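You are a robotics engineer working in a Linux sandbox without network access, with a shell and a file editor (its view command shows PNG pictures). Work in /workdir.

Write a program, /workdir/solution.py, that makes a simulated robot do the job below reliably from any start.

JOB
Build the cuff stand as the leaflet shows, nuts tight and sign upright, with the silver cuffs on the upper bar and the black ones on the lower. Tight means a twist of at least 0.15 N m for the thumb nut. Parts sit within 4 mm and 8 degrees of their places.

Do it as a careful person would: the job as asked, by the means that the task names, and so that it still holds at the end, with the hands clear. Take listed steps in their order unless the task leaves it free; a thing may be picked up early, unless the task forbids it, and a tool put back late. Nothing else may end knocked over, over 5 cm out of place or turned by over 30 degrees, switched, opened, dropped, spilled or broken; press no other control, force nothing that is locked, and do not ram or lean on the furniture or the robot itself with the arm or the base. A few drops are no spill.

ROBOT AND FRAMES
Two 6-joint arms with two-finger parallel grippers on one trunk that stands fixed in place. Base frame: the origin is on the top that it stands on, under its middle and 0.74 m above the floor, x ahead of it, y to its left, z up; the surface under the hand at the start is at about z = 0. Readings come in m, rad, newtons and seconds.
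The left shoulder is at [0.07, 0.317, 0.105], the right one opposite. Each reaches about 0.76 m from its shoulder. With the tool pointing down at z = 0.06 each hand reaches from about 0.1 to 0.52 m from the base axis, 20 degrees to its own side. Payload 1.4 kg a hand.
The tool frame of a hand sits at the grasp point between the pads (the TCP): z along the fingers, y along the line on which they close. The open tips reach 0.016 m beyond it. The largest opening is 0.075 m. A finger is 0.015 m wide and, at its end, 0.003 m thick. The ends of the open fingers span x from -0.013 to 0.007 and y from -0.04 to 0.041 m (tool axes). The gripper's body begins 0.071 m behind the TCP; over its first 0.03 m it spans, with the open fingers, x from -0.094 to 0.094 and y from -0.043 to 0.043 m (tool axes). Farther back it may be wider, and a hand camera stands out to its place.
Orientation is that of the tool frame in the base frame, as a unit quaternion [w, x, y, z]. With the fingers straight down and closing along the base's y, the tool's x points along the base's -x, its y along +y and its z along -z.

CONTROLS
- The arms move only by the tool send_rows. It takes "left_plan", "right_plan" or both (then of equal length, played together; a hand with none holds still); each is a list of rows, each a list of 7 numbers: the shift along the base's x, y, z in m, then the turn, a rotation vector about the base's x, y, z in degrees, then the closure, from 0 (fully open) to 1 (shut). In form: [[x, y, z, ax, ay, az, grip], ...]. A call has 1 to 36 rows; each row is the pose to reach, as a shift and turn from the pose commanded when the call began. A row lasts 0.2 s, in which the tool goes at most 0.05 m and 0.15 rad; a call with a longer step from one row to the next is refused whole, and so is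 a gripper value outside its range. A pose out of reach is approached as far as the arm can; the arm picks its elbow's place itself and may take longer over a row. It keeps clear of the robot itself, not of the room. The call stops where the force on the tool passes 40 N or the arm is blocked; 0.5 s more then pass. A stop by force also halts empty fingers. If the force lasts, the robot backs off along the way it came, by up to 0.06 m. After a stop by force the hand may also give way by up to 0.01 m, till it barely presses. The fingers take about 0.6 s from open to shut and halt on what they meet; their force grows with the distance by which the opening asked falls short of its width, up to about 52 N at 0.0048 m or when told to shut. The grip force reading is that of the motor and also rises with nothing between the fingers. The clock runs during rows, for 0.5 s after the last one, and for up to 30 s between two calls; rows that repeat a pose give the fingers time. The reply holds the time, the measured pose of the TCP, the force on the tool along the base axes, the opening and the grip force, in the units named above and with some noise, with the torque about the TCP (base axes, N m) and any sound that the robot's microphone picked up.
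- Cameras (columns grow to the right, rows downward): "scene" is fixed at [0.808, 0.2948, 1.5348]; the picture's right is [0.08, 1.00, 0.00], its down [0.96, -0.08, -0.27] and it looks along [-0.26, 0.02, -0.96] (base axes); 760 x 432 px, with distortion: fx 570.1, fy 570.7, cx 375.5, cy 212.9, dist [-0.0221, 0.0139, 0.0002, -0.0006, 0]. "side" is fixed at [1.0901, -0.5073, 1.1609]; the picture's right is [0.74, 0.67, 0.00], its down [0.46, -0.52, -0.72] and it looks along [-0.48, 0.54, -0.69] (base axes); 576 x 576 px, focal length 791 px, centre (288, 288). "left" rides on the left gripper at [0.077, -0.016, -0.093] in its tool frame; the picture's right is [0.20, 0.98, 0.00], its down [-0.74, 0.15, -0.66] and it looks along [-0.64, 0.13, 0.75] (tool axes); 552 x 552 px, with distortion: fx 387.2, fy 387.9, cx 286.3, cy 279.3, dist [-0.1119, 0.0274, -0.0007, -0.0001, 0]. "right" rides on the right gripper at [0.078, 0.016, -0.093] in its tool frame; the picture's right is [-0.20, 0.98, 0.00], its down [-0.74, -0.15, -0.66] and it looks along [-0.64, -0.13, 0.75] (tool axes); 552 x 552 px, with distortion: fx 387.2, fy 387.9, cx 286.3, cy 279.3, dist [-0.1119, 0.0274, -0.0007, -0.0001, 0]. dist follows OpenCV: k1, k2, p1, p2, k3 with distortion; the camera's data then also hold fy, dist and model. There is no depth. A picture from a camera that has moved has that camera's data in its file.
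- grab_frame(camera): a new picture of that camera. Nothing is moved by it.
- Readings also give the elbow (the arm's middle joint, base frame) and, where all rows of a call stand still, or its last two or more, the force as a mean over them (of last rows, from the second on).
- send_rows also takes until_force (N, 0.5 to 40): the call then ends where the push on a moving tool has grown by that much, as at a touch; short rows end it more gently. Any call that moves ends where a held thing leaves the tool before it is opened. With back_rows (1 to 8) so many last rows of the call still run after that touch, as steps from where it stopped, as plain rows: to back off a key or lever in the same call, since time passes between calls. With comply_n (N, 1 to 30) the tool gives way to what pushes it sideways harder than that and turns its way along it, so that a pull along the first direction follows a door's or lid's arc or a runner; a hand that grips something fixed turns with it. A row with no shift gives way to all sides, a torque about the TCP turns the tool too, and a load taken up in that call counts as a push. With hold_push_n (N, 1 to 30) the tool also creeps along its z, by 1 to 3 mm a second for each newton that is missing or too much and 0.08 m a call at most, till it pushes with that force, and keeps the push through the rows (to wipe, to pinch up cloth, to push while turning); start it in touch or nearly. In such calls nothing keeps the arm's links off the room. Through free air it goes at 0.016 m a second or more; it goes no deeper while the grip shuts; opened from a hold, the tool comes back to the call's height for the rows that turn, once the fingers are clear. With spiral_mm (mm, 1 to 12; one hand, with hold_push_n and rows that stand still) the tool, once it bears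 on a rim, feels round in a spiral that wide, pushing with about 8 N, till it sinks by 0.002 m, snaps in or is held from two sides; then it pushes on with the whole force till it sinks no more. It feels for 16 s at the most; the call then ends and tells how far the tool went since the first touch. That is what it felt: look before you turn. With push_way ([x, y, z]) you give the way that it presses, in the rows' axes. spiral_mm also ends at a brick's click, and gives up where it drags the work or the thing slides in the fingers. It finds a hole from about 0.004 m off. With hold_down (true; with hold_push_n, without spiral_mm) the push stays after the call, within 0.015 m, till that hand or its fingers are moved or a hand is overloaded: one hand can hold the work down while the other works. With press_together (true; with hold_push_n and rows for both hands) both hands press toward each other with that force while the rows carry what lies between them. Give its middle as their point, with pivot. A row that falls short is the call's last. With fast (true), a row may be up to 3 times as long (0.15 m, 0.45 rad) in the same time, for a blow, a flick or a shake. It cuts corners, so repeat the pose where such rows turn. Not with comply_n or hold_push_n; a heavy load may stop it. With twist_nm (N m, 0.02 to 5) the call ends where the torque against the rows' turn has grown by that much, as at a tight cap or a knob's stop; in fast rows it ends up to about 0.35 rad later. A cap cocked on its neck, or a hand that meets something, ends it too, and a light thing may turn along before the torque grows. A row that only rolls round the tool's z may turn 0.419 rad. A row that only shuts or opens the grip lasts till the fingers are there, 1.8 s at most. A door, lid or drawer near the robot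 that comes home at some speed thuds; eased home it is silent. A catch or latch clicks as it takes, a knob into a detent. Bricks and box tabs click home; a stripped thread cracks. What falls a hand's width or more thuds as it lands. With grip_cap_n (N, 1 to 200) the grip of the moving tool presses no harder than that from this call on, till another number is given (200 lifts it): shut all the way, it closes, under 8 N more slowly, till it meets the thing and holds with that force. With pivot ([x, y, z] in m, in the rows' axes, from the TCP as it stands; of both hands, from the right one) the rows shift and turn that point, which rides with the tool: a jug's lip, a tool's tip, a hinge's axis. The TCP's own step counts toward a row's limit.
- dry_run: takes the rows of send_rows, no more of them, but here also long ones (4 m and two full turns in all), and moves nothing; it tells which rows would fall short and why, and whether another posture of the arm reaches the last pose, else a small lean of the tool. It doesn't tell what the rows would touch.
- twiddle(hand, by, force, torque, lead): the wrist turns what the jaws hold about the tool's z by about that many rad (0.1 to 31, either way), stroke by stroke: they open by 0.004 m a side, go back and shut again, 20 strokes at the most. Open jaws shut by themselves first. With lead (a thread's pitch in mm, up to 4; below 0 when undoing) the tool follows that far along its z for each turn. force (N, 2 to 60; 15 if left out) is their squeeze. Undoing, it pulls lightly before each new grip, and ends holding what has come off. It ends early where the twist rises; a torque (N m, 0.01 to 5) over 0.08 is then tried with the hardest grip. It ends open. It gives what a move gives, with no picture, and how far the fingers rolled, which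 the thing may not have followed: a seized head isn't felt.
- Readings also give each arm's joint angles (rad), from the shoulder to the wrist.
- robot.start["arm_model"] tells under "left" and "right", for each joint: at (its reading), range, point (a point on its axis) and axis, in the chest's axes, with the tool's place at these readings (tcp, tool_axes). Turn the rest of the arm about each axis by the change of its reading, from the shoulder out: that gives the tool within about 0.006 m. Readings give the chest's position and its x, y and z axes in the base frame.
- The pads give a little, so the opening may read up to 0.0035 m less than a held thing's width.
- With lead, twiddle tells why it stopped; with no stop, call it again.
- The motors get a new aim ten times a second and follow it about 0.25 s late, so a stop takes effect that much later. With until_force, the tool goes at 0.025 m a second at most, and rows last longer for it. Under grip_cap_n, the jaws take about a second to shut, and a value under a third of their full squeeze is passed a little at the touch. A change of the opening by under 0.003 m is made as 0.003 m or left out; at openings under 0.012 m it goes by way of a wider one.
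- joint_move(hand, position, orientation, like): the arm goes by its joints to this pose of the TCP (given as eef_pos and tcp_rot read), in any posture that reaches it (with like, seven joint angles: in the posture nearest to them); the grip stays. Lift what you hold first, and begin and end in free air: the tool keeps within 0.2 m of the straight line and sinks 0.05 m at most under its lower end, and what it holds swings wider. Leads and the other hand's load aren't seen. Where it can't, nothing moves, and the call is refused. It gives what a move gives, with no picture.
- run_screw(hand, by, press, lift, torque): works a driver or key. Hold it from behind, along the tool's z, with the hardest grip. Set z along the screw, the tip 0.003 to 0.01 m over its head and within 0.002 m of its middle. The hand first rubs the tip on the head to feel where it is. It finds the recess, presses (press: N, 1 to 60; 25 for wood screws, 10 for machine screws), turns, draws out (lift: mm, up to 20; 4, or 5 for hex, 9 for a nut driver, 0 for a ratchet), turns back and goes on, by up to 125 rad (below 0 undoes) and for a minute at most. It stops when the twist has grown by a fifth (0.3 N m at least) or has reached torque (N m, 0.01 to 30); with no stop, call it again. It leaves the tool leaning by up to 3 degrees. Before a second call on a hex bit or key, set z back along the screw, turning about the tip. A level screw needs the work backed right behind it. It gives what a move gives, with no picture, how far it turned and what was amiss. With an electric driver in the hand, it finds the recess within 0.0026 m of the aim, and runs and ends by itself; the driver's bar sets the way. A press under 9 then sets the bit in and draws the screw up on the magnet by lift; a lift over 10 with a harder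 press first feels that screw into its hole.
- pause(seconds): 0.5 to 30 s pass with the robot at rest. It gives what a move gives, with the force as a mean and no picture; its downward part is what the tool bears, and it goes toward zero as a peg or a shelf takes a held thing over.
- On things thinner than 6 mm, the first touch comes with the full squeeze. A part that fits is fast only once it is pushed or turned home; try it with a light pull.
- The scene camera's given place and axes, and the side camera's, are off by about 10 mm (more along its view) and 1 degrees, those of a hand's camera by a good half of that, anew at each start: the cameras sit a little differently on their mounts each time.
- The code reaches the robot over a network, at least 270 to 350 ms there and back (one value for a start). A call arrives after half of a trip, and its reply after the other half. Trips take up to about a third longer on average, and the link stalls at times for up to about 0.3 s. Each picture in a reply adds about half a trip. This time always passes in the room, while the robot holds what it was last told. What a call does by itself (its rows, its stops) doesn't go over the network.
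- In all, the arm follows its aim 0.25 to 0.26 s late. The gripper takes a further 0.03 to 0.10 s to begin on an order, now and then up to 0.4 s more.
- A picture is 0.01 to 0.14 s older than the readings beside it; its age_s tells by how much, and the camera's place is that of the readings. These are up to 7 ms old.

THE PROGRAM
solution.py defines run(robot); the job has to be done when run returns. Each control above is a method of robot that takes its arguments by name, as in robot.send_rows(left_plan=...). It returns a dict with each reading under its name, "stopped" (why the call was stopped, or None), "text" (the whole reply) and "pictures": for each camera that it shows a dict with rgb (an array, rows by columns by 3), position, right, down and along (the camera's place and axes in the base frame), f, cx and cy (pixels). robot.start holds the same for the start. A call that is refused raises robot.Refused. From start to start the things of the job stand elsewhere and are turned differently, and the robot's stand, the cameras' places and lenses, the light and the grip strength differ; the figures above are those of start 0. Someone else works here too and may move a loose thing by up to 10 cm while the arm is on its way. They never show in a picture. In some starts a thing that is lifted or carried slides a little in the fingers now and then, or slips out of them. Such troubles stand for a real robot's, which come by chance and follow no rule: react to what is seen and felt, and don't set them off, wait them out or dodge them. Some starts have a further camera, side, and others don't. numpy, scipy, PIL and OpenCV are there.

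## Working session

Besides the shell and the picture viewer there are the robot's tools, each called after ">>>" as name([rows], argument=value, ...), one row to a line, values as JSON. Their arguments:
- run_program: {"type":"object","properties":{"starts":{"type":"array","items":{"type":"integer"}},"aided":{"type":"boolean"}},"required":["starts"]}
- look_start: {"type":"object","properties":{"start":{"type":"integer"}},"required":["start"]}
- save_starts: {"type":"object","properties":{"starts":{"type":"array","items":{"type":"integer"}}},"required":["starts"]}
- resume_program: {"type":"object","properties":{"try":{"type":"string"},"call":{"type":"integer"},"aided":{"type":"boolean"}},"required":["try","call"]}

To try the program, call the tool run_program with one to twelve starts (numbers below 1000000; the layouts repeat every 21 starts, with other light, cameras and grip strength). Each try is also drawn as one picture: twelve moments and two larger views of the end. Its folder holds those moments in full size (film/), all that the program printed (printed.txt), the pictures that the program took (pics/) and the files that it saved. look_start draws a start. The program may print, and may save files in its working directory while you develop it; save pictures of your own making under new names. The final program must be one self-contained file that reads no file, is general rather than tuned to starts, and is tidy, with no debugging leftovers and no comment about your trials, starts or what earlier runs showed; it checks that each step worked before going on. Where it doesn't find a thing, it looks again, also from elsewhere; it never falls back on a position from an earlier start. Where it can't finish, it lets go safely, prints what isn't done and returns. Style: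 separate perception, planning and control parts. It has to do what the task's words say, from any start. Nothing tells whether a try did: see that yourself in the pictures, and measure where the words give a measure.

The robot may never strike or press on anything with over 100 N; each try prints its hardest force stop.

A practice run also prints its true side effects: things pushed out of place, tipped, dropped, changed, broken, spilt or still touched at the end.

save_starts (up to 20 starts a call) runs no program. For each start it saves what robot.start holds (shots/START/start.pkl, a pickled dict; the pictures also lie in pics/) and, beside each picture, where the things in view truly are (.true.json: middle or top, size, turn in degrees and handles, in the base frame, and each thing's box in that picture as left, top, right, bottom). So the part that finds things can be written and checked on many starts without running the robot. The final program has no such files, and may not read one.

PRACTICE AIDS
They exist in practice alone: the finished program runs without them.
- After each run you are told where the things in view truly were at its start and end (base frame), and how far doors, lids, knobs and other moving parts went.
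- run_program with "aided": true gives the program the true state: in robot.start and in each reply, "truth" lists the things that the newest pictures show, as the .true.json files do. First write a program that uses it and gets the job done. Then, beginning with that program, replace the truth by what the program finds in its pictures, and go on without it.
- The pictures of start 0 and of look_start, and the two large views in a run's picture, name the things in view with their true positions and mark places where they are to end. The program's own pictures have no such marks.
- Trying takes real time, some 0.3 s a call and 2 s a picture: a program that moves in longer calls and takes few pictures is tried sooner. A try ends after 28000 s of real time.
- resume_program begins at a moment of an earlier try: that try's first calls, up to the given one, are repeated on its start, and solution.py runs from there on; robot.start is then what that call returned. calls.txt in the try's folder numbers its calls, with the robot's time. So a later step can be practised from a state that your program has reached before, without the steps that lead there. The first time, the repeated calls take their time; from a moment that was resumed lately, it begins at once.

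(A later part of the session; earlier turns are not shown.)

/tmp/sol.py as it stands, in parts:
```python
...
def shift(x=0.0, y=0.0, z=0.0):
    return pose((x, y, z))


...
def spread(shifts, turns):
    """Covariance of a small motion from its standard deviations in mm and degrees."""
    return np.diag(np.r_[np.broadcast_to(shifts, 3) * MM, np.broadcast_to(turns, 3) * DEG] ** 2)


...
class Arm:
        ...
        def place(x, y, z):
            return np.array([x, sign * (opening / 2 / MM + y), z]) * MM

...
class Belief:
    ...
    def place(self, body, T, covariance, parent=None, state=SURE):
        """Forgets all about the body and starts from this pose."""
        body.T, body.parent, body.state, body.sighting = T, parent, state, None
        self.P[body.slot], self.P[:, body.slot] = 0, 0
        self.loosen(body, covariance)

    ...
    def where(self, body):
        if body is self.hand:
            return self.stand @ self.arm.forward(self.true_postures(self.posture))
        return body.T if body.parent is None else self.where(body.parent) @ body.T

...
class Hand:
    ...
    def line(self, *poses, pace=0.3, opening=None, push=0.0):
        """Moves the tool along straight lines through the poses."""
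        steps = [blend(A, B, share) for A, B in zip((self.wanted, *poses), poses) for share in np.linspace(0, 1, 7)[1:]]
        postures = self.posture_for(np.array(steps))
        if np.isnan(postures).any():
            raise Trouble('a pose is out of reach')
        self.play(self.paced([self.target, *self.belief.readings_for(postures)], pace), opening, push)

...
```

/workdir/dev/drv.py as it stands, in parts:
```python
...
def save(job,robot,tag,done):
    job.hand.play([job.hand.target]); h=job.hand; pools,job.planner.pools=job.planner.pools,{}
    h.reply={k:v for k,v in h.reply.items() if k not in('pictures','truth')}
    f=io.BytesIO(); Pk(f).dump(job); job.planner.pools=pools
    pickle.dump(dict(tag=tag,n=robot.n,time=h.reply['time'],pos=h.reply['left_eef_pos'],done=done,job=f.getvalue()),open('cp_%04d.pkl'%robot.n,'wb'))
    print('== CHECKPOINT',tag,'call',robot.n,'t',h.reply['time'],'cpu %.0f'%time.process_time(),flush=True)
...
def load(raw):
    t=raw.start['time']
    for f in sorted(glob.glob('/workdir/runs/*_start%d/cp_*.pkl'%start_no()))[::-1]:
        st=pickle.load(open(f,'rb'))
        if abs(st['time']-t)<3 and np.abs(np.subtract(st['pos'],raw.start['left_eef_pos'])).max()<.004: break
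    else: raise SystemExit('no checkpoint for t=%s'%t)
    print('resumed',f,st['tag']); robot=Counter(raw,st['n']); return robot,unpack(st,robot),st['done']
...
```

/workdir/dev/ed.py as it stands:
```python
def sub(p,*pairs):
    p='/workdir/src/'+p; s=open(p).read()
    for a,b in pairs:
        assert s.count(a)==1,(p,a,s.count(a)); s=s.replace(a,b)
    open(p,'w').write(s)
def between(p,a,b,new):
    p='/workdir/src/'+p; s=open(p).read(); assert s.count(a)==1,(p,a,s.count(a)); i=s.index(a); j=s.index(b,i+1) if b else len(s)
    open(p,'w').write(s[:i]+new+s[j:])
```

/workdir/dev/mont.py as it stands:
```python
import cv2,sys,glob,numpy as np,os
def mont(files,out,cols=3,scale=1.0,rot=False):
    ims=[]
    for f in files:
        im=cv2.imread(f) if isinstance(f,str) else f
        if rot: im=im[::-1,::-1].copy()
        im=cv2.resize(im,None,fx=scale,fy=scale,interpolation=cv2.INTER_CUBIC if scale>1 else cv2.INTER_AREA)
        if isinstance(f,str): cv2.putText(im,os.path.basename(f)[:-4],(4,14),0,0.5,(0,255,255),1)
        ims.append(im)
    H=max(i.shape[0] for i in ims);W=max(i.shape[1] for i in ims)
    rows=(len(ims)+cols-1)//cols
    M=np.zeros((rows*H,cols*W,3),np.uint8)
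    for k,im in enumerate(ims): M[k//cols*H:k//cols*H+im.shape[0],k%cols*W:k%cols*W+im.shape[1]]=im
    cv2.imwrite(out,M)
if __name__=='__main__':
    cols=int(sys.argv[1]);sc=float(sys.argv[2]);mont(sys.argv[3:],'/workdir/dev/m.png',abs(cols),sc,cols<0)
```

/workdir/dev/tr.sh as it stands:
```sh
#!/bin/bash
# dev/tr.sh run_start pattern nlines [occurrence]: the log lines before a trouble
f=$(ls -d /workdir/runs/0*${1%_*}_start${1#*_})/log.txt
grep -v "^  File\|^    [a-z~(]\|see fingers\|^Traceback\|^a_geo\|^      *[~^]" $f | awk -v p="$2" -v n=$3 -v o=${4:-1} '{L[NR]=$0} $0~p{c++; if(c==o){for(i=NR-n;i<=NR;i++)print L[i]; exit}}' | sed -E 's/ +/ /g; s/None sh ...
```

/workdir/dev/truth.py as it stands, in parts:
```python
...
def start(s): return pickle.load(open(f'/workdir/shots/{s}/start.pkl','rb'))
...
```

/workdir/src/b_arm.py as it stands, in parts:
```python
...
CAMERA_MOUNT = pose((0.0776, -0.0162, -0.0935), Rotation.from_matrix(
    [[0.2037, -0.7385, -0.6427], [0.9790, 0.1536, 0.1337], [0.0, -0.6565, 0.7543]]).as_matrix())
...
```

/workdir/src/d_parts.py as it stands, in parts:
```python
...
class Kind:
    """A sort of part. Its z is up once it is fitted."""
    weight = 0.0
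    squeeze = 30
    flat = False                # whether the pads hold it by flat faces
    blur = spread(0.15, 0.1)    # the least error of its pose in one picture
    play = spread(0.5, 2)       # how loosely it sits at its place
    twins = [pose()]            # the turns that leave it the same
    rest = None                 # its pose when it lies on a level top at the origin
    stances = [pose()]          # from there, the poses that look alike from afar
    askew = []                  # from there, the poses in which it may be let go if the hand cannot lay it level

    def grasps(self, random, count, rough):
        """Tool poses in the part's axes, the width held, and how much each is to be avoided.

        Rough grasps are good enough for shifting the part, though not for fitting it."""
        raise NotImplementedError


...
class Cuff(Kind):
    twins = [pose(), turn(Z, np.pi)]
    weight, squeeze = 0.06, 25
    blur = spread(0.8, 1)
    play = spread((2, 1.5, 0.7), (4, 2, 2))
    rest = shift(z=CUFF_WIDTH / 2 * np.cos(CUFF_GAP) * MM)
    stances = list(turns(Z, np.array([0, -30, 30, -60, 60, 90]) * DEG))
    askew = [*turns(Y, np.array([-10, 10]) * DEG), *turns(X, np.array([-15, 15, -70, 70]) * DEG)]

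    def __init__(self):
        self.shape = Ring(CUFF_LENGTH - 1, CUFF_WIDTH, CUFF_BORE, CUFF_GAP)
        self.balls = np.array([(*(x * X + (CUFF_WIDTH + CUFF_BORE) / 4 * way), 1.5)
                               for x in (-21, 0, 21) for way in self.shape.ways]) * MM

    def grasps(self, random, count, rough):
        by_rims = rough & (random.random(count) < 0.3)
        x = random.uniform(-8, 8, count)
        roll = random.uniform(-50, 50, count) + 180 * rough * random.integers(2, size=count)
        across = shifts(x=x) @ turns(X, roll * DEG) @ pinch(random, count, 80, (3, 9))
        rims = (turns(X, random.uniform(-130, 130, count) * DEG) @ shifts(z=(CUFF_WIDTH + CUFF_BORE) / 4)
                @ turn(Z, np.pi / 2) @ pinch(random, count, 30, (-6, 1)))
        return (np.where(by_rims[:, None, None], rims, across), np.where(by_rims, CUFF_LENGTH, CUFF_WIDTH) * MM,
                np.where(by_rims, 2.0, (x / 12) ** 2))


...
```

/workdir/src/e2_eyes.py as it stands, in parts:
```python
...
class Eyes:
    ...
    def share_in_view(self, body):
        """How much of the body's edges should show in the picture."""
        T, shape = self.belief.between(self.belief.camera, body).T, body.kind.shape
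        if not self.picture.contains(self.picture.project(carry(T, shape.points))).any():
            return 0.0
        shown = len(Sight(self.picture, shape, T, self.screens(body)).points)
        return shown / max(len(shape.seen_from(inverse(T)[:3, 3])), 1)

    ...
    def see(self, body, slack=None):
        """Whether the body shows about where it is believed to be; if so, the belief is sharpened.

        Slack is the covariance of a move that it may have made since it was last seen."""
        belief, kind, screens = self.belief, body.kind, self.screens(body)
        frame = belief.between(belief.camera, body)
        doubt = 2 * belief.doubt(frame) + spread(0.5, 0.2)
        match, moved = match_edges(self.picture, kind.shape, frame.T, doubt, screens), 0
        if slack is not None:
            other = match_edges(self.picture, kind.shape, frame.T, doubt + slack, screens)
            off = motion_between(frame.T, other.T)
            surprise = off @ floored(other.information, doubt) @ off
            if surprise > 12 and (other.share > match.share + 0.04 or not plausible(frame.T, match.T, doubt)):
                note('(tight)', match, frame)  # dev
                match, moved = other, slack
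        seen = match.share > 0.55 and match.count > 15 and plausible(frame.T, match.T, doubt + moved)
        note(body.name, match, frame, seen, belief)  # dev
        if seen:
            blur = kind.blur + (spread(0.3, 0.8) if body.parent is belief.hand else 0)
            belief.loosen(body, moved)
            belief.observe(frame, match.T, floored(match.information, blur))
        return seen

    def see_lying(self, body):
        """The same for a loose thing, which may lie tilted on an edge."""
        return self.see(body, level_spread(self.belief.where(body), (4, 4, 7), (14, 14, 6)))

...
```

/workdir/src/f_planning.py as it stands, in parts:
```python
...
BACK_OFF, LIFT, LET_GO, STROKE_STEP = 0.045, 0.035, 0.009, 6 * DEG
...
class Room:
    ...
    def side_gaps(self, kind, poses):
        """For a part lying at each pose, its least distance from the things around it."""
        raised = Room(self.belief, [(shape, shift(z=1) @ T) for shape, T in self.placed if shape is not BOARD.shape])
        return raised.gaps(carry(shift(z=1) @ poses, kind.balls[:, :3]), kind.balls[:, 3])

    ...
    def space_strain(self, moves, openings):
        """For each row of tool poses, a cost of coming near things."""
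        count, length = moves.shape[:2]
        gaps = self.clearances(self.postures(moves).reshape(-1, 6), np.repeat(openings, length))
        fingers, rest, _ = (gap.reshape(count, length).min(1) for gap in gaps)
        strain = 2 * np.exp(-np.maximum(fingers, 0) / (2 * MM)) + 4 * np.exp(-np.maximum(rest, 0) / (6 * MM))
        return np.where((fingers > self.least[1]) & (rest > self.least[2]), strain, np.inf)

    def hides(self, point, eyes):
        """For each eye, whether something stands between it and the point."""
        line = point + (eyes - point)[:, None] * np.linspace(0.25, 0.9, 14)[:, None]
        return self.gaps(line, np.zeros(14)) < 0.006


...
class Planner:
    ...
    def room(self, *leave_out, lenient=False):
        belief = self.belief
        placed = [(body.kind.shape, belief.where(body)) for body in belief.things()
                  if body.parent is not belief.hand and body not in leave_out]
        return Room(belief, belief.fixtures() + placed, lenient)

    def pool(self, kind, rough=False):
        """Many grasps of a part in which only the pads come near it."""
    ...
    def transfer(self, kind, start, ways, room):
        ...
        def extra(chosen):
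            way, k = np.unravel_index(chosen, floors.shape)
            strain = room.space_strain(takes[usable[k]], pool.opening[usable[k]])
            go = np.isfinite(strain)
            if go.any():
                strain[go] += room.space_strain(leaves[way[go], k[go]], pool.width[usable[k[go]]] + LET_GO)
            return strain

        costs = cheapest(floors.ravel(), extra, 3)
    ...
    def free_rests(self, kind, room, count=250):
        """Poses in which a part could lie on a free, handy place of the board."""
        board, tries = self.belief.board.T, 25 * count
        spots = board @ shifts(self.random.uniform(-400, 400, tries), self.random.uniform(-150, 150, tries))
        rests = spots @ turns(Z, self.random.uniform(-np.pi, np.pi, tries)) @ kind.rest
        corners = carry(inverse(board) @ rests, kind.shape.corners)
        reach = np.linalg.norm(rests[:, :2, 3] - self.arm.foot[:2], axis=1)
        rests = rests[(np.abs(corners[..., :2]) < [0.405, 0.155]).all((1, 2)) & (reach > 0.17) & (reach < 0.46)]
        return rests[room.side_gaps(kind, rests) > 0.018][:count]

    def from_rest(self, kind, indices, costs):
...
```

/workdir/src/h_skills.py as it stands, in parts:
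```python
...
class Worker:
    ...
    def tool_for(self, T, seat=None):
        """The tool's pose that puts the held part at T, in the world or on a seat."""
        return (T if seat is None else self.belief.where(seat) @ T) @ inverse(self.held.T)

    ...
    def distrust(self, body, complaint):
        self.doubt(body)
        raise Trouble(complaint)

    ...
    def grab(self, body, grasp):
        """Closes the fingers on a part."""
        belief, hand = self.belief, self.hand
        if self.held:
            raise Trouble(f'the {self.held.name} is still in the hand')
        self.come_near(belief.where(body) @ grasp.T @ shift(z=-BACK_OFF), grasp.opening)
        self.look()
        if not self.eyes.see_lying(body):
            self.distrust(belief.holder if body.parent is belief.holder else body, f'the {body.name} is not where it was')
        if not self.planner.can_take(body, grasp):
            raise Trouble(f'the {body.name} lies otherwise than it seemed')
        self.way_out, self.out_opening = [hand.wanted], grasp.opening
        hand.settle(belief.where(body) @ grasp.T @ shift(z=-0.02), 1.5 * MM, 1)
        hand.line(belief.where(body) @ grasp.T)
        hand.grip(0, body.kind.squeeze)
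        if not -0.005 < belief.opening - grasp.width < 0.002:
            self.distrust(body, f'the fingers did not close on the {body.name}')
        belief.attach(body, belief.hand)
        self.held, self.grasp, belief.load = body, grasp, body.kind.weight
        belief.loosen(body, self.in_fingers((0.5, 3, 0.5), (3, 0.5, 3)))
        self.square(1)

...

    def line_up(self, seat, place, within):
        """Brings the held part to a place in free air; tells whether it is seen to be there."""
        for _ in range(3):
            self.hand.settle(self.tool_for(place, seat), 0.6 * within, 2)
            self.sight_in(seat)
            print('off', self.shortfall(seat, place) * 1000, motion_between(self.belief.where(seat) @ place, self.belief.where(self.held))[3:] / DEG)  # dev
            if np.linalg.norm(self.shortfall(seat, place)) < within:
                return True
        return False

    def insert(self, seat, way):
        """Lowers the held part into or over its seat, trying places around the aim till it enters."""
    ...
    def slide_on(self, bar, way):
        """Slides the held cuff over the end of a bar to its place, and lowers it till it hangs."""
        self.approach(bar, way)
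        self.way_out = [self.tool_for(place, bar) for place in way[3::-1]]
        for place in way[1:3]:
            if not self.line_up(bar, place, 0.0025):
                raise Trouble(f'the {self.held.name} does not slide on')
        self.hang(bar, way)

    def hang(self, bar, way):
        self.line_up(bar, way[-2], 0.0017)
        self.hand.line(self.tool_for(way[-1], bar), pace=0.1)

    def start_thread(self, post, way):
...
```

View /workdir/dev/m.png

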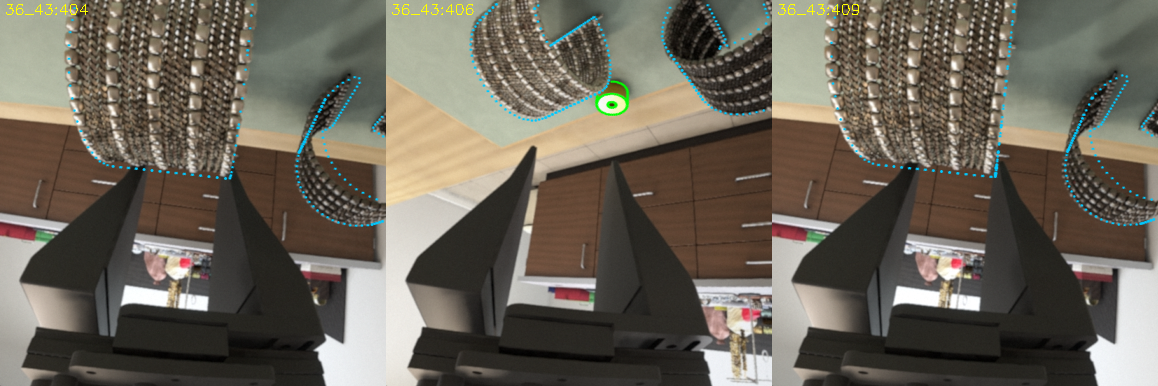

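```bash
cd /workdir && dev/tr.sh 36_44 "tall post is not where" 12 1; echo; dev/tr.sh 36_44 "does not show" 22 1; echo; sed -n 1085,1181p runs/036_start44/log.txt | grep -v "see fingers" | sed -E 's/ +/ /g; s/share/sh/; s/trail //' | cut -c1-150
```

```text
 > 2 rows t 266.7 [-0.2 -0.1 -0.3] [ 0.1 0.2 -0.1 0.2 0.1 0.1] F [-3.7, -3.8, -2.4] T [0.05, 0.1, 0.04] w 0.0193 50.5
 > 3 rows t 268.2 [ 0.6 -0.5 0.8] [ 0.2 -0. -0.2 0.2 0. 0.2] F [-0.1, -0.5, 1.6] T [-0.06, 0.05, 0.01] w 0.0193 50.1
 > 2 rows t 269.5 [ 0.8 -1.4 -0.4] [ 0.3 0.2 -0.2 0.2 0.1 0.1] F [-3.7, -2.7, 0.3] T [0.07, -0.03, -0.03] w 0.0294 0.0
 > 5 rows t 271.3 [ 1. 0.6 -1.7] [ 0.1 0.8 -0.6 0.3 0.1 0.1] F [0.5, -0.4, -2.7] T [0.05, -0.02, -0.03] w 0.0294 0.0
 PIC 121
 see base True sh 0.96 n 72 off [-0.6 0.2 -0.6 0.1 0.2 -0. ] sd [0.6 1. 0.7 0.2 0.2 0.2]
 see tall post True sh 0.84 n 418 off [-0.1 0.2 -0.8 0.3 -0.2 0.1] sd [0.6 3.7 3.3 3. 0.3 0.3]
direct 0.9714677862815477
 > 16 rows t 277.5 [ 0.1 -0. 0. ] [-0.1 -0.4 0.3 -0.4 -0.4 -0.3] F [1.3, 1.1, 1.2] T [-0.11, -0.03, -0.01] w 0.0405 0.1
 PIC 124
 see (tight) sh 0.11 n 394 off [ 0.1 -0.4 0. 0. -0. -0. ] 
 see tall post False sh 0.41 n 296 off [ 0.5 -7.6 0. 0.3 -0.4 11.1] sd [0.7 0.9 0.9 0.2 0.2 0.3]
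tall post: the tall post is not where it was

 see silver cuff True sh 0.70 n 198 off [-0.5 -0.2 -0.1 0.1 -0. 0.1] sd [1. 0.5 0.6 0.8 0.7 0.8]
 > 4 rows t 1103.3 [-0.6 -0.8 0.3] [-0.1 0.2 -0.3 0.5 -0.3 -0.2] F [-1.1, 1.3, -0.7] T [-0.08, 0.0, -0.11] w 0.0644 21.0
 PIC 471
 see base True sh 0.96 n 130 off [ 0.6 -0.1 0.1 -0. 0.1 -0.1] sd [0.7 1. 0.5 0.2 0.1 0.1]
 see bar False sh 0.94 n 12 off [ 1.4 0.4 -1. -0.1 0.5 0.1] sd [2.8 0.8 0.3 0.3 0.9 1.3]
 see tall post True sh 0.98 n 87 off [ 0. -0.1 0. 0.1 0.1 0. ] sd [0.4 0.3 0.4 0.3 0.9 1.1]
 see silver cuff True sh 0.64 n 198 off [-0.4 -0.1 -0.1 0. 0. 0.2] sd [0.8 0.4 0.5 0.8 0.7 0.7]
off [-0.13 -0.28 0.18] [-0.37 -0.24 -0.36]
 > 6 rows t 1107.0 [ 0.4 -1.2 1.1] [ 0. 0.3 -0.5 0.5 -0.4 -0.5] F [-0.6, 1.3, -0.2] T [-0.04, 0.04, -0.05] w 0.0644 21.1
 > 2 rows t 1108.3 [-0.1 0. -0.4] [0. 0. 0. 0. 0. 0.] F [2.7, 1.0, 2.0] T [-0.04, 0.06, -0.04] w 0.0644 21.2
 PIC 474
 see base True sh 0.95 n 64 off [-0.2 0. -0.1 0. 0.1 -0.1] sd [0.7 1. 0.5 0.2 0.1 0.1]
 see bar False sh 0.97 n 10 off [ 1.4 0.8 -1.2 -0.2 0.5 0.2] sd [2.8 0.9 0.3 0.3 0.9 1.3]
 see tall post True sh 0.88 n 125 off [ 0.1 -0. 0. 0.1 -0. -0.1] sd [0.5 0.3 0.4 0.3 0.9 0.8]
 see silver cuff True sh 0.60 n 172 off [-0.3 -0.1 -0. -0. -0. 0.1] sd [0.7 0.4 0.5 0.7 0.6 0.7]
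off [-0.59 0.5 -0.71] [-0.12 -0.01 -0.02]
 > 5 rows t 1112.1 [0.1 0.7 0.7] [-0.3 -0. -0.1 -0. -0.2 0.1] F [-1.5, 1.2, -2.0] T [0.01, 0.04, -0.07] w 0.0644 21.1
 PIC 476
 see bar True sh 0.63 n 131 off [-2.4 -0.4 0.1 0.2 -0.8 -0.6] sd [2.8 1.1 0.7 0.4 0.9 1.3]
 see tall post True sh 1.00 n 147 off [ 0. -0. 0. 0. -0. -0.] sd [0.7 0.8 0.5 0.3 0.2 0.7]
 see silver cuff False sh 0.47 n 129 off [-0.1 -0.3 -0. -0. -0. 0.2] sd [0.6 0.4 0.5 0.7 0.6 0.6]
 see silver cuff False sh 0.47 n 129 off [-0.1 -0.3 -0. -0. -0. 0.2] sd [0.6 0.4 0.5 0.7 0.6 0.6]
second silver cuff: the silver cuff does not show in the fingers

 > 2 rows t 1299.0 [ 0.6 -0.7 0.7] [ 0.2 -0.2 0. -0.2 -0.2 0.3] F [0.2, 2.3, 2.4] T [-0.07, 0.0, -0.05] w 0.0646 21.3
 PIC 571
 see base True sh 0.94 n 258 off [-0.5 0.6 -0. 0. 0. 0. ] sd [0.6 0.8 0.6 0.2 0.1 0.1]
 see bar False sh 0.00 n 0 off [0. 0. 0. 0. 0. 0.] sd [1.5 1.5 0.3 1.1 1. 1.5]
 see short post False sh 0.00 n 0 off [0. 0. 0. 0. 0. 0.] sd [0.3 0.3 0.3 1.1 1. 1.8]
 see black cuff True sh 0.67 n 140 off [-0.2 -0.1 -0.6 -0.3 0.1 -0. ] sd [0.8 0.4 0.5 0.8 0.6 0.7]
off [0.87 0.13 0.49] [ 0.15 -0.24 -0.14]
 > 6 rows t 1302.9 [ 0.8 -0.9 0.5] [ 0.3 0.1 -0.1 -0.2 0.1 0.5] F [-1.6, -0.3, -0.9] T [0.0, 0.03, 0.01] w 0.0646 21.3
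 PIC 573
 see base True sh 0.96 n 175 off [ 0.1 0.1 0.3 0. 0. -0.1] sd [0.6 0.8 0.7 0.2 0.1 0.1]
 see bar False sh 0.00 n 0 off [0. 0. 0. 0. 0. 0.] sd [1.5 1.6 0.3 1.1 1.1 1.5]
 see short post True sh 0.97 n 31 off [0.1 0. 0.1 0.3 0.1 2.7] sd [0.3 0.3 0.3 1.1 1.1 1.8]
 see black cuff True sh 0.59 n 115 off [ 0.1 -0.1 -0.4 -0.4 0.1 0. ] sd [0.7 0.4 0.5 0.8 0.6 0.7]
off [0.66 1.9 0.47] [-0.1 0. -0.56]
 > 5 rows t 1306.7 [ 1. -0.3 0.7] [-0.2 0.3 -0.2 -0.1 -0.4 0. ] F [-2.2, 0.8, 0.7] T [-0.01, 0.03, -0.08] w 0.0646 20.9
 > 2 rows t 1307.9 [0.9 0.4 1.1] [ 0.3 -0.1 -0.1 -0.2 0.5 0.4] F [2.0, 2.5, 2.2] T [-0.01, 0.03, -0.01] w 0.0646 21.0
 > 2 rows t 1309.1 [1.1 0.6 0.5] [ 0.2 0.1 -0.1 -0.2 0.4 0.3] F [-1.0, 0.5, -1.4] T [-0.01, -0.02, 0.0] w 0.0646 21.4
 PIC 577
 see base True sh 0.97 n 101 off [ 0.2 -0.5 0.1 0.1 -0. -0.3] sd [0.6 0.8 0.7 0.2 0.1 0.1]
 see bar True sh 0.76 n 124 off [-0.4 -0. 0.2 0. -0. -0.6] sd [1.6 1.4 0.3 0.9 1.1 1.4]
 see short post True sh 0.89 n 54 off [ 0.1 0.1 0.1 0.2 -0. 0.5] sd [0.3 0.2 0.3 0.5 0.2 0.8]
 see black cuff True sh 0.64 n 57 off [ 0. 0. -0.3 -0. 0.2 -0.1] sd [0.6 0.4 0.5 0.7 0.6 0.7]
off [-0.38 0.95 0.49] [0.31 0.18 0.86]
 > 4 rows t 1313.0 [0.5 0.1 0.4] [ 0.3 -0.2 0.1 -0.4 0.5 0.8] F [2.0, 0.7, 3.4] T [-0.07, 0.13, 0.09] w 0.0646 21.1
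 > 2 rows t 1314.2 [ 0.6 -0.1 0.6] [ 0.3 -0.2 0.1 -0.4 0.5 0.7] F [2.0, 1.3, 1.1] T [0.04, -0.03, 0.03] w 0.0736 0.1
 > 5 rows t 1316.0 [1.1 2.7 0. ] [-0.6 0.6 -0.3 -0. 0. 0. ] F [-1.2, -1.0, -2.2] T [0.05, -0.05, 0.06] w 0.0736 0.0
 PIC 581
 see base True sh 0.88 n 126 off [-0.1 0.5 0. 0.1 -0. -0.1] sd [0.6 0.8 0.7 0.2 0.1 0.1]
 see bar True sh 0.71 n 136 off [-0.4 -0.2 -0.1 0.2 -0.1 -0.1] sd [0.8 1. 0.3 0.7 0.5 0.8]
 see short post True sh 0.95 n 29 off [ 0.1 0.4 0.1 0.1 -0. 1.4] sd [0.4 0.2 0.3 0.4 0.2 0.7]
 see black cuff True sh 0.62 n 158 off [ 0.3 -0.9 0.4 -3.3 -0.9 -1.7] sd [2. 1.5 0.7 4. 2. 2. ]
fitted [ 0.18 -0.68 0.16 -2.2 -0.4 -1.04]
 > 1 rows t 1318.9 [1.2 2.8 0.2] [-0.6 0.4 -0.2 -0.2 0.1 0.2] F [-0.8, -2.0, -2.4] T [0.02, 0.0, 0.05] w 0.0736 0.1
== CHECKPOINT second black cuff call 582 t 1318.9 cpu 229
==== STEP last check
 PIC 583
 see base True sh 0.98 n 97 off [ 0. 0. -0. 0. -0.1 -0.1] sd [0.4 0.3 0.3 0.1 0.1 0.1]
 see bar True sh 0.70 n 135 off [-0.2 0. 0.1 -0. -0. 0. ] sd [0.8 0.9 0.3 0.6 0.5 0.8]
 see short post True sh 0.96 n 27 off [ 0.1 0.3 0.1 0. -0. 1.1] sd [0.3 0.2 0.3 0.4 0.2 0.7]
 see black cuff False sh 0.55 n 135 off [-0. 0. 0.1 -0.3 -1. -0.8] sd [1.7 0.8 0.6 2.5 1.4 1.2]
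 > 7 rows t 1323.3 [ 2.4 -0.7 0.7] [ 0.1 0.1 -0. -0.5 -0.3 -0.2] F [-1.6, -1.5, -3.7] T [-0.01, -0.13, -0.09] w 0.0736 0.0
 PIC 585
 see base True sh 0.91 n 156 off [-0. 0.4 -0.2 -0. 0. 0. ] sd [0.8 1. 0.6 0.2 0.1 0.1]
 PIC 586
 see base True sh 0.90 n 168 off [ 0.1 0.1 -0.2 -0. 0. 0. ] sd [0.2 0.2 0.2 0.1 0.1 0.1]
 see bar True sh 0.78 n 193 off [-0. -0.5 -0.1 0.2 0.1 -0.1] sd [0.8 0.9 0.3 0.6 0.5 0.8]
 see short post True sh 0.73 n 24 off [ 0.1 -0.6 -0. -0.1 -0. -0.2] sd [0.3 0.2 0.3 0.3 0.2 0.7]
 see black cuff True sh 0.72 n 127 off [ 0.3 -0.1 0.5 -1.2 -0. 0. ] sd [1.7 0.8 0.6 2.5 1.4 1.2]
fitted [ 0.46 -0.67 0.26 -2.51 -0.35 -0.99]
 PIC 587
 see base True sh 0.90 n 162 off [ 0.1 0.1 -0.1 -0. 0. 0. ] sd [0.2 0.2 0.2 0.1 0. 0.1]
 see bar True sh 0.80 n 194 off [-0.1 -0.1 -0. -0. 0.1 -0. ] sd [0.8 0.8 0.2 0.6 0.5 0.7]
 see short post True sh 0.59 n 24 off [-0. -0.3 -0.1 -0. 0. -0. ] sd [0.3 0.2 0.3 0.3 0.1 0.8]
 see black cuff True sh 0.81 n 101 off [ 0.3 -0.1 0.2 0.4 -0.2 -0.7] sd [1.2 0.9 0.6 3.4 1.3 1.2]
fitted [ 0.19 -0.07 0.15 -0.06 -0.19 -0.61]
 PIC 588
 see base True sh 0.90 n 164 off [ 0.1 0.1 -0.1 -0. 0. 0. ] sd [0.2 0.1 0.2 0.1 0. 0.1]
 see bar True sh 0.83 n 128 off [ 0.1 -0.8 0.3 0.3 0.1 -0.1] sd [1.5 1.5 0.3 0.5 0.5 0.7]
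 see tall post True sh 0.77 n 129 off [ 0.1 -0. -0. -0. 0. 0. ] sd [0.3 0.2 0.3 0.2 0.1 0.7]
 see silver cuff False sh 0.44 n 93 off [-0.1 -0.4 -0.4 -0.1 -0.3 -0.6] sd [1.3 0.9 0.6 3.1 1.2 1.2]
 > 11 rows t 1332.2 [1.5 1.3 1.9] [-0.3 0.1 -0.3 -0.3 -0.2 -0.3] F [2.1, -0.5, 2.5] T [0.06, -0.03, 0.04] w 0.0736 0.1
 PIC 590
 PIC 591
 see bar True sh 0.77 n 210 off [-0.1 -0.6 0.3 0.2 -0. 0.2] sd [1.6 1.7 0.7 0.6 0.5 0.8]
 see tall post True sh 0.92 n 75 off [ 0.1 -0.2 -0.1 -0.2 -0.1 -0. ] sd [0.5 0.8 0.4 0.3 0.2 0.8]
 see silver cuff True sh 0.80 n 104 off [ 1.1 -0.7 0.2 0.6 0.4 -0.5] sd [1.3 0.9 0.6 3.1 1.2 1.2]
fitted [ 1.02 -0.42 0.21 -0.17 -0.16 -0.17]
 PIC 592
 see bar True sh 0.77 n 207 off [-0.1 -0.2 0.1 0. 0. 0.1] sd [1.5 1.5 0.3 0.6 0.5 0.7]
 see tall post True sh 0.93 n 75 off [ 0.1 -0.2 -0. -0.2 -0.1 -0. ] sd [0.4 0.5 0.3 0.2 0.1 0.9]
 see silver cuff True sh 0.65 n 118 off [-0.1 -0.4 -0.1 -0.3 0.3 -0.5] sd [1.3 0.9 0.7 3.4 1.7 1.3]
fitted [-0.13 -0.23 0.06 0.07 -0.16 0.37]
 PIC 593
 see base False sh 0.00 n 0 off [0. 0. 0. 0. 0. 0.] sd [0.4 0.5 0.2 0.1 0.1 0.1]
 > 15 rows t 1341.7 [ 2.7 -2.7 2.4] [ 0.4 0.4 -0.8 -0.1 -0. 0.5] F [-1.6, -0.4, 0.2] T [-0.06, -0.05, 0.01] w 0.0736 0.1
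 PIC 595
 see base True sh 0.91 n 164 off [-1.1 0.8 0.1 -0. 0.1 0.1] sd [0.9 0.8 0.5 0.1 0.1 0.1]
 PIC 596
 see base True sh 0.91 n 185 off [-0.1 0. 0.1 -0.1 -0. -0. ] sd [0.2 0.2 0.3 0.1 0.1 0.1]
 see sign True sh 0.95 n 79 off [-0.1 -0.1 0.1 -0. -0. -0.2] sd [0.6 0.3 0.4 0.5 0.3 0.2]
fitted [-0.03 0.18 0.01 -0.04 0.02 -0.35]
 > 1 rows t 1345.0 [ 2.3 -2.3 2.3] [ 0.3 0.5 -0.8 0. -0. 0.5] F [0.4, -0.8, 0.1] T [-0.04, -0.05, 0.01] w 0.0736 0.1
== CHECKPOINT last check call 597 t 1345.0 cpu 239
 > 20 rows t 1350.0 [ 0.2 -1.7 1.1] [ 0.6 -0. -0.2 0.2 0.6 -0.3] F [0.2, -0.2, 1.0] T [0.04, 0.05, 0.09] w 0.0736 0.0
END DONE True sign(-0.5 0.6 0.0|0 0) lbar(0.2 0.2 -0.0|0 0) ubar(-0.5 -0.1 0.0|-2 0) lnut(0.2 0.2 -0.1|0 0) unut(-0.5 -0.1 -0.1|0 0) S(-0.1 -2.0 0.0|-
```

```bash
cd /workdir && cat > dev/t24.py <<'E'
from aid import *
import glob,sys
from i_job import *
d=sys.argv[1]; a,b=int(sys.argv[2]),int(sys.argv[3]); name=sys.argv[4]
for f in sorted(glob.glob('/workdir/runs/0*%s_start%s/v_*.pkl'%tuple(d.split('_')))):
    n=int(f[-7:-4])
    if not a<=n<=b: continue
    v=pickle.load(open(f,'rb'))
    B=[t for t in v['truth'] if t['name']=='stand base']
    print(n,' | '.join('%s y%.0f t%.0f'%(np.round(np.array(t['centre'])*1000,1),t['yaw'],t['tilt']) for t in v['truth'] if name in t['name']))
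E
cd dev; python3 t24.py 36_44 515 600 black; python3 - <<'E'
import pickle
v=pickle.load(open('/workdir/runs/036_start44/v_581.pkl','rb'))
print([t for t in v['truth'] if 'black' in t['name']][0])
E
grep -h "^END" /workdir/runs/03[12]*/log.txt | cut -c1-300
```

```text
515 [524.  -9.  40.] y-178 t0 | [521. 297.  40.] y128 t0
521 [524.  -9.  40.] y-178 t0 | [523. 297.  74.] y129 t0
524 [524.  -9.  40.] y-178 t0 | [407. 546.  79.] y178 t3
530 [524.  -9.  40.] y-178 t0 | [407. 544.  40.] y178 t0
533 [524.  -9.  40.] y-178 t0 | [407. 544.  40.] y178 t0
539 [524.  -9.  40.] y-178 t0 | [409. 545.  73.] y178 t0
542 [524.  -9.  40.] y-178 t0 | [435. 115. 118.] y127 t1
545 [524.  -9.  40.] y-178 t0 | [427. 130. 117.] y128 t1
549 [524.  -9.  40.] y-178 t0 | [398. 164. 117.] y128 t1
551 [524.  -9.  40.] y-178 t0 | [374. 196. 118.] y128 t1
555 [524.  -9.  40.] y-178 t0 | [374. 196. 113.] y129 t6
559 [524.  -9.  40.] y-178 t0 | [373. 195. 113.] y129 t7
565 [525.  -9.  75.] y-178 t1 | [373. 195. 113.] y129 t7
568 [239. 360. 118.] y128 t3 | [373. 195. 113.] y129 t7
571 [251. 348. 119.] y128 t3 | [373. 195. 113.] y129 t7
573 [280. 313. 120.] y129 t3 | [373. 195. 113.] y129 t7
577 [305. 283. 120.] y130 t3 | [373. 195. 113.] y129 t7
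581 [304. 281. 113.] y129 t6 | [373. 195. 113.] y129 t7
583 [304. 281. 113.] y129 t6 | [373. 195. 113.] y129 t7
585 [304. 281. 113.] y129 t6 | [373. 195. 113.] y129 t7
586 [304. 281. 113.] y129 t6 | [373. 195. 113.] y129 t7
587 [304. 281. 113.] y129 t6 | [373. 195. 113.] y129 t7
588 [304. 281. 113.] y129 t6 | [373. 195. 113.] y129 t7
591 [304. 281. 113.] y129 t6 | [373. 195. 113.] y129 t7
592 [304. 281. 113.] y129 t6 | [373. 195. 113.] y129 t7
593 [304. 281. 113.] y129 t6 | [373. 195. 113.] y129 t7
595 [304. 281. 113.] y129 t6 | [373. 195. 113.] y129 t7
596 [304. 281. 113.] y129 t6 | [373. 195. 113.] y129 t7
{'name': 'black polish cuff', 'centre': [0.304, 0.281, 0.113], 'size': [0.045, 0.065, 0.062], 'yaw': 129.0, 'tilt': 6, 'foot_top_z': [0.078, 0.147]}grep: /workdir/runs/03[12]*/log.txt: No such file or directory
```

```bash
cd /workdir && cat runs/03[56]_start*/log.txt | grep -E "see (silver|black) cuff" | awk '{s=$6; n=$8; if(n>15) print $4, int(s*20)/20}' | sort | uniq -c | awk '{printf "%s:%s=%s ", $2,$3,$1}'; echo; python3 dev/ov.py 36_44 3 0.7 476 577 581 586 587 588
```

```text
False:0.2=1 False:0.25=1 False:0.4=1 False:0.45=2 False:0.55=1 True:0.55=2 True:0.6=10 True:0.65=15 True:0.7=12 True:0.75=11 True:0.8=17 True:0.85=22 True:0.9=25 True:0.95=1 
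```

View /workdir/dev/m.png

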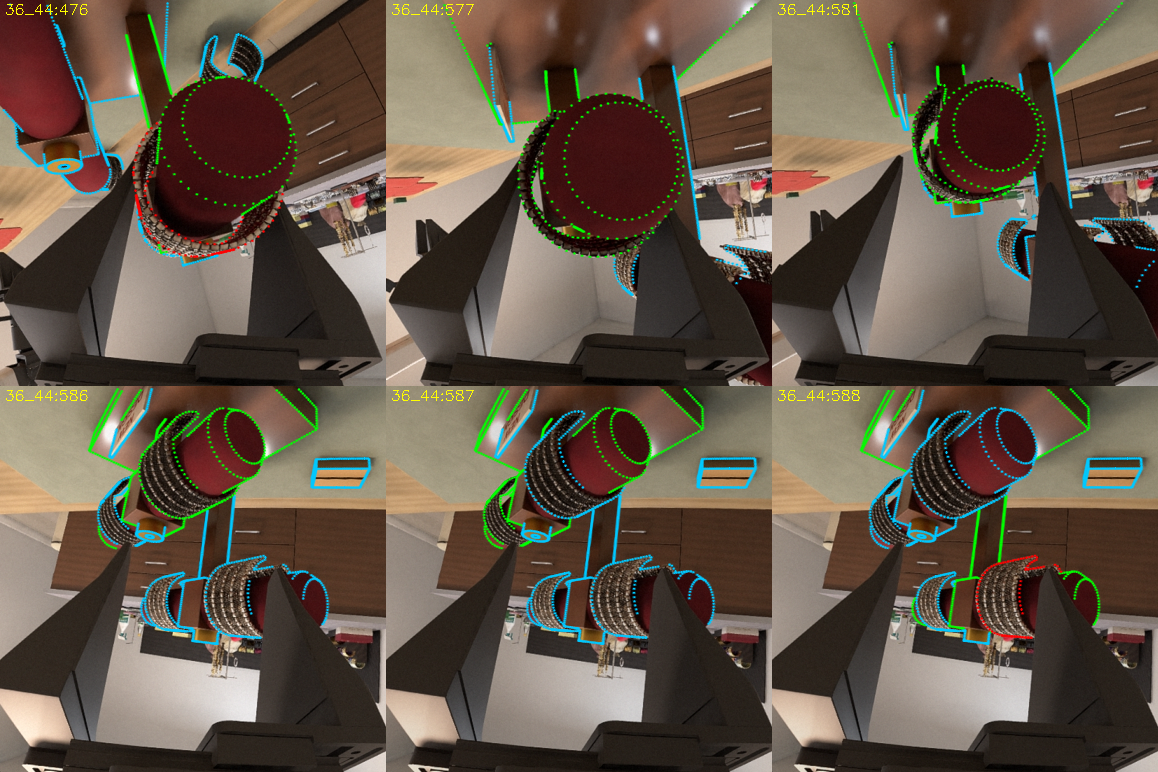

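```bash
cd /workdir && cat dev/ov.py; sed -n 175,233p src/a_geometry.py; python3 dev/ov.py 36_44 1 1 586; python3 - <<'E'
from PIL import Image
import glob
a=Image.open('/workdir/dev/m.png').crop((170,10,420,220)).resize((750,630),Image.LANCZOS)
f=glob.glob('/workdir/runs/036_start44/pics/586*left.png'); print(f)
b=Image.open(f[0]).crop((170,10,420,220)).resize((750,630),Image.LANCZOS)
c=Image.new('RGB',(1500,630)); c.paste(a,(0,0)); c.paste(b,(750,0)); c.save('/workdir/dev/m.png')
E
```

```text
"""python3 dev/ov.py run cols scale calls... : overlays of the belief on a run's pictures -> dev/m.png"""
from aid import *
from mont import mont
import glob
def rundir(n):
    n,_,s=str(n).partition('_'); return glob.glob('/workdir/runs/%03d_start%s'%(int(n),s or '*'))[0]
def logfile(d): return f'{d}/log.txt' if os.path.exists(f'{d}/log.txt') else f'{d}/printed.txt'
def picture(run,n,cam='left'):
    d=rundir(run); fs=sorted(glob.glob(f'{d}/pics/*_{cam}.json')); vs=sorted(glob.glob(f'{d}/v_*.pkl'))
    ns=[int(l.split()[1]) for l in open(logfile(d)) if l.startswith('    PIC')]; f=fs[len(fs)-len(ns)+ns.index(n)]
    j=json.load(open(f)); j['rgb']=cv2.imread(f[:-4]+'png')[:,:,::-1]; return Picture(j)
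def view(run,n):
    v=pickle.load(open(f'{rundir(run)}/v_{n:03d}.pkl','rb')); hs=hand_shape(v['opening'])[0]
    v['screens']=lambda i:[(hs,inverse(v['camera']),.0008)]+[(KINDS[k].shape,T,.0007) for j,(_,k,T,_) in enumerate(v['things']) if j!=i and k!='board']
    return v
def shown(run,n,sc):
    if not os.path.exists(f'{rundir(run)}/v_{n:03d}.pkl'): im=draw(picture(run,n),[],sc)
    else:
        v=view(run,n); im=draw(picture(run,n),[(KINDS[k].shape,T,v['screens'](i),{True:(0,255,0),False:(0,0,255),None:(255,200,0)}[None if r is None else bool(r)]) for i,(_,k,T,r) in enumerate(v['things']) if k!='board'],sc)
    cv2.putText(im,f'{run}:{n}',(4,14),0,.5,(0,255,255),1); return im
if __name__=='__main__':
    run,cols,sc=sys.argv[1],int(sys.argv[2]),float(sys.argv[3])
    mont([shown(*(a.split(':')[0],int(a.split(':')[1])) if ':' in a else (run,int(a)),sc) for a in sys.argv[4:]],'/workdir/dev/m.png',cols)
class Shape:
    """Convex pieces, with points along their edges that are matched to pictures."""
    roughness = 1.0

    def __init__(self, solids, marks=(), spacing=2.0, edges=None, bare=False, swell=0.15):
        self.solids, self.bare, self.swell = list(solids), bare, swell * MM
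        edges = [e for s in self.solids for e in s.edges] if edges is None else edges
        rows = []
        for a, b, left, right in [*edges, *marks]:
            length = np.linalg.norm(b - a)
            count = max(1, round(length / (spacing * MM)))
            for share in (np.arange(count) + 0.5) / count:
                rows.append(np.r_[a + share * (b - a), (b - a) / length, left, right])
        self.points, self.tangents, self.left, self.right = np.split(np.array(rows), 4, axis=1)
        bend = (self.left * self.right).sum(1)
        self.sharp = (bend < 0.85) | (bend > 0.99999)
        self.corners = np.vstack([s.corners for s in self.solids])
        self.radius = np.linalg.norm(self.corners, axis=1).max()

    def distance(self, points):
        return np.min([s.distance(points) for s in self.solids], axis=0)

    def blocks(self, points, eye, margin):
        hidden = np.zeros(len(points), bool)
        rays = unit(points - eye)
        for solid in self.solids:
            near = np.linalg.norm(np.cross(rays, solid.centre - eye), axis=1) < solid.radius + 2 * abs(margin)
            if near.any():
                hidden[near] |= solid.blocks(points[near], eye, margin)
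        return hidden

    def seen_from(self, eye):
        """Indices of the edge points that show from there."""
        rays = unit(eye - self.points)
        left, right = (rays * self.left).sum(1), (rays * self.right).sum(1)
        shown = np.flatnonzero(np.where(self.sharp, np.maximum(left, right) > 0.03, left * right < 0))
        if self.bare:
            return shown
        starts = self.points[shown] + rays[shown] * 0.6 * MM
        return shown[~self.blocks(starts, eye, -0.05 * MM)]


class Ring(Shape):
    """An open ring of beads about x, gap down. Only its outline is matched; else it counts as a cylinder."""
    roughness = 1.6

    def __init__(self, length, width, bore, gap):
        angles = np.linspace(gap - np.pi, np.pi - gap, 19)
        self.ways = np.c_[0 * angles, np.sin(angles), np.cos(angles)]
        self.wall = Shape(Solid([(x * X + across * way) / 2 * MM for x in (-length, length) for across in (bore, width)
                                 for way in pair]) for pair in zip(self.ways, self.ways[1:]))
        edges = [edge for plate in self.wall.solids for edge in plate.edges]
        super().__init__([prism(24, [(-length / 2, width), (length / 2, width)], 0)], edges=edges, spacing=3, swell=0.4)

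    def seen_from(self, eye):
        rays = unit(self.points - eye)
        aside = unit(np.cross(rays, self.tangents)) * 0.15 * MM
        left, right = (self.wall.blocks(self.points + 0.1 * rays + k * aside, eye, 0) for k in (-1, 1))
        return np.flatnonzero(left != right)
['/workdir/runs/036_start44/pics/586_left.png']
```

View /workdir/dev/m.png

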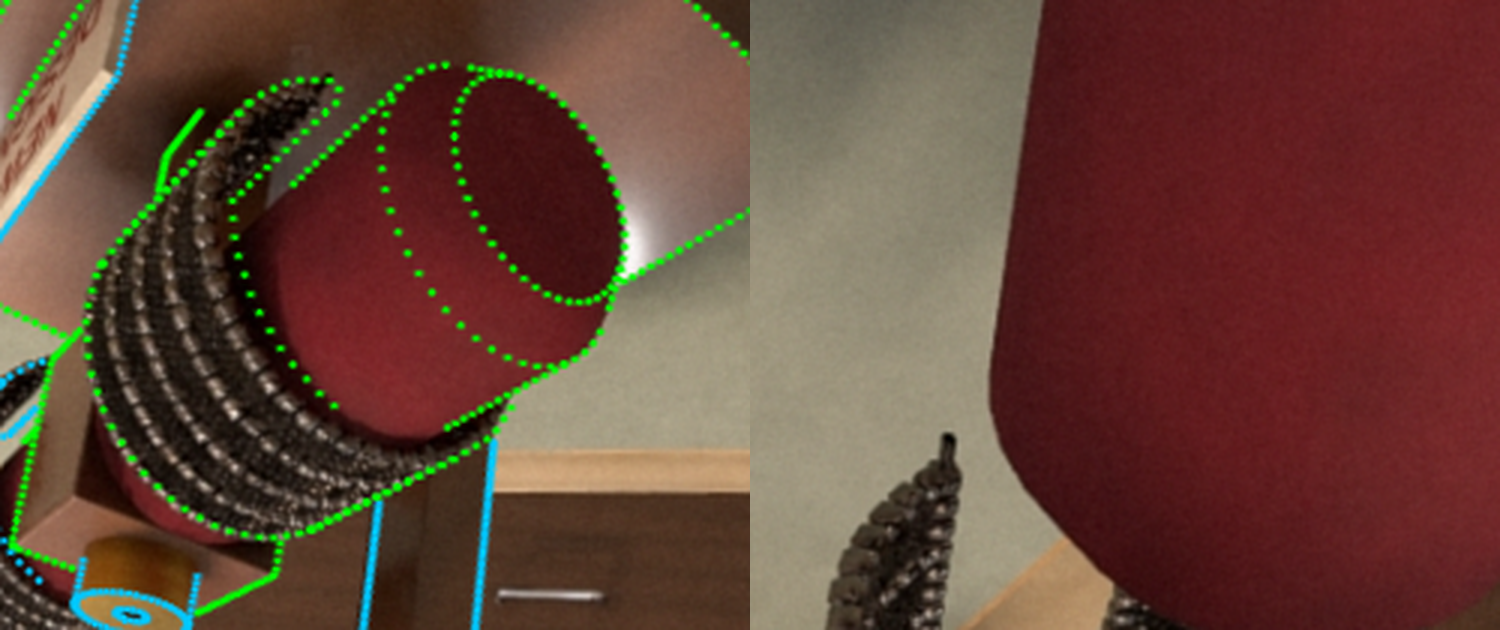

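```bash
cd /workdir && cat > /tmp/e2.py <<'E'
import sys; sys.path.insert(0,'/workdir/dev')
from ed import *
sub('f_planning.py',("""        return rests[room.side_gaps(kind, rests) > 0.018][:count]
""","""        gaps = np.minimum(room.side_gaps(kind, rests), 0.035)
        return rests[np.argsort(-gaps, kind='stable')[:min(count, (gaps > 0.018).sum())]]
"""),("""                strain[go] += room.space_strain(leaves[way[go], k[go]], pool.width[usable[k[go]]] + LET_GO)
""","""                strain[go] += room.space_strain(leaves[way[go], k[go]], pool.width[usable[k[go]]] + LET_GO)
                strain[go] += 2 * room.hides(start[:3, 3], (takes[usable[k[go]], 0] @ CAMERA_MOUNT)[:, :3, 3])
"""))
sub('h_skills.py',("""        if not self.eyes.see_lying(body):
            self.distrust(belief.holder if""","""        if not self.eyes.see_lying(body) and self.eyes.share_in_view(body) > 0.2:
            self.distrust(belief.holder if"""),
("""    def line_up(self, seat, place, within):
        \"\"\"Brings the held part to a place in free air; tells whether it is seen to be there.\"\"\"
        for _ in range(3):
""","""    def line_up(self, seat, place, within, tries=3):
        \"\"\"Brings the held part to a place in free air; tells whether it is seen to be there.\"\"\"
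        for _ in range(tries):
"""),
("""        self.hang(bar, way)

    def hang(self, bar, way):
        self.line_up(bar, way[-2], 0.0017)
        self.hand.line(self.tool_for(way[-1], bar), pace=0.1)
""","""        self.hand.line(self.tool_for(way[-2], bar))
        self.hang(bar, way)

    def hang(self, bar, way):
        \"\"\"Brings the cuff just over where it hangs, and well in the middle, as it would roll from anywhere else.\"\"\"
        self.line_up(bar, shift(z=0.002) @ way[-1], 0.9 * MM, 5)
"""),("""its place, and lowers it till it hangs.""","""its place."""))
sub('d_parts.py',("""    play = spread(0.5, 2)       # how loosely""","""    least_share = 0.55          # of its edges that have to be found for it to count as seen
    play = spread(0.5, 2)       # how loosely"""),
("""    blur = spread(0.8, 1)
""","""    blur, least_share = spread(0.8, 1), 0.42
"""),("np.where(by_rims, 2.0, (x / 12) ** 2))","np.where(by_rims, 2.0, (x / 12) ** 2 + (np.sin(roll * DEG) / 0.5) ** 2 * (not rough)))"))
sub('e2_eyes.py',("match.share > 0.55 and","match.share > kind.least_share and"))
E
python3 /tmp/e2.py && cat dev/simall.sh && (python3 dev/sim.py 3 4 5 > /tmp/s1 2>&1 & python3 dev/sim.py 7 8 9 > /tmp/s2 2>&1; wait; cat /tmp/s1 /tmp/s2 | cut -c1-420)
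```

```text
#!/bin/bash
cd /workdir; printf '%s\n' "$@" | xargs -P2 -n3 python3 dev/sim.py 2>&1 | sort -n | sed -e 's/sunk 0.0 //; s/@first_/@1/g; s/@second_/@2/g; s/_cuff//g; s/_post//g; s/lower_/l/g; s/upper_/u/g; s/inf \//\//g'
3 OK | r 0.26 brg 12 rel 41 941s cpu 68s | carry 9.1 aside nut inf 2.6 aside black cuff inf 3.7 @sign 0.4 @short_post inf /3.2 1.8 @tall_post inf /2.7 1.5 @lower_bar 1.2 @upper_bar 4.1 /3.1 2.5 @lower_nut 0.9 @upper_nut 1.4 @first_silver_cuff 1.1 @second_silver_cuff 1.6 @first_black_cuff 1.2 @second_black_cuff inf /3.2 2.7 
4 OK | r 0.26 brg 35 rel 31 896s cpu 45s | carry 10.7 aside nut inf 3.8 @sign 0.3 @short_post inf /3.7 2.6 @tall_post inf /2.7 1.2 @lower_bar 1.1 @upper_bar 3.1 @lower_nut 0.9 @upper_nut inf /2.5 1.2 @first_silver_cuff 1.4 @second_silver_cuff 1.7 @first_black_cuff 1.2 @second_black_cuff 1.7 
5 OK | r 0.28 brg -0 rel -51 911s cpu 63s | carry-drag 5.1 carry 11.2 @sign 0.4 @short_post inf /3.1 1.3 @tall_post inf /5.0 3.6 @lower_bar 1.0 @upper_bar 2.3 @lower_nut 1.0 @upper_nut 1.3 @first_silver_cuff 1.5 @second_silver_cuff inf /3.4 1.0 @first_black_cuff 2.1 @second_black_cuff inf /2.2 1.2 
7 OK | r 0.27 brg 11 rel 46 864s cpu 54s | carry 10.6 aside nut inf 3.5 @sign 0.3 @short_post inf /2.6 1.3 @tall_post inf /2.7 1.1 @lower_bar 1.1 @upper_bar 4.1 /3.5 @lower_nut 0.9 @upper_nut 1.1 @first_silver_cuff 1.0 @second_silver_cuff 2.0 @first_black_cuff 1.2 @second_black_cuff 2.1 
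8 OK | r 0.25 brg 20 rel -41 847s cpu 41s | carry 11.1 @sign 0.4 @short_post inf /2.5 1.1 @tall_post inf /2.6 1.3 @lower_bar 1.3 @upper_bar 2.8 @lower_nut 0.9 @upper_nut 1.7 @first_silver_cuff 1.8 @second_silver_cuff 2.9 @first_black_cuff 1.8 @second_black_cuff 1.5 
9 OK | r 0.26 brg 10 rel 56 905s cpu 72s | carry 8.9 aside nut inf 3.1 aside nut inf 2.3 @sign 0.4 @short_post inf /2.9 1.6 @tall_post inf /3.3 1.8 @lower_bar 1.0 @upper_bar 3.9 @lower_nut 0.5 @upper_nut 1.3 @first_silver_cuff 1.0 @second_silver_cuff 2.9 @first_black_cuff 1.3 @second_black_cuff inf /2.4 1.8 
```

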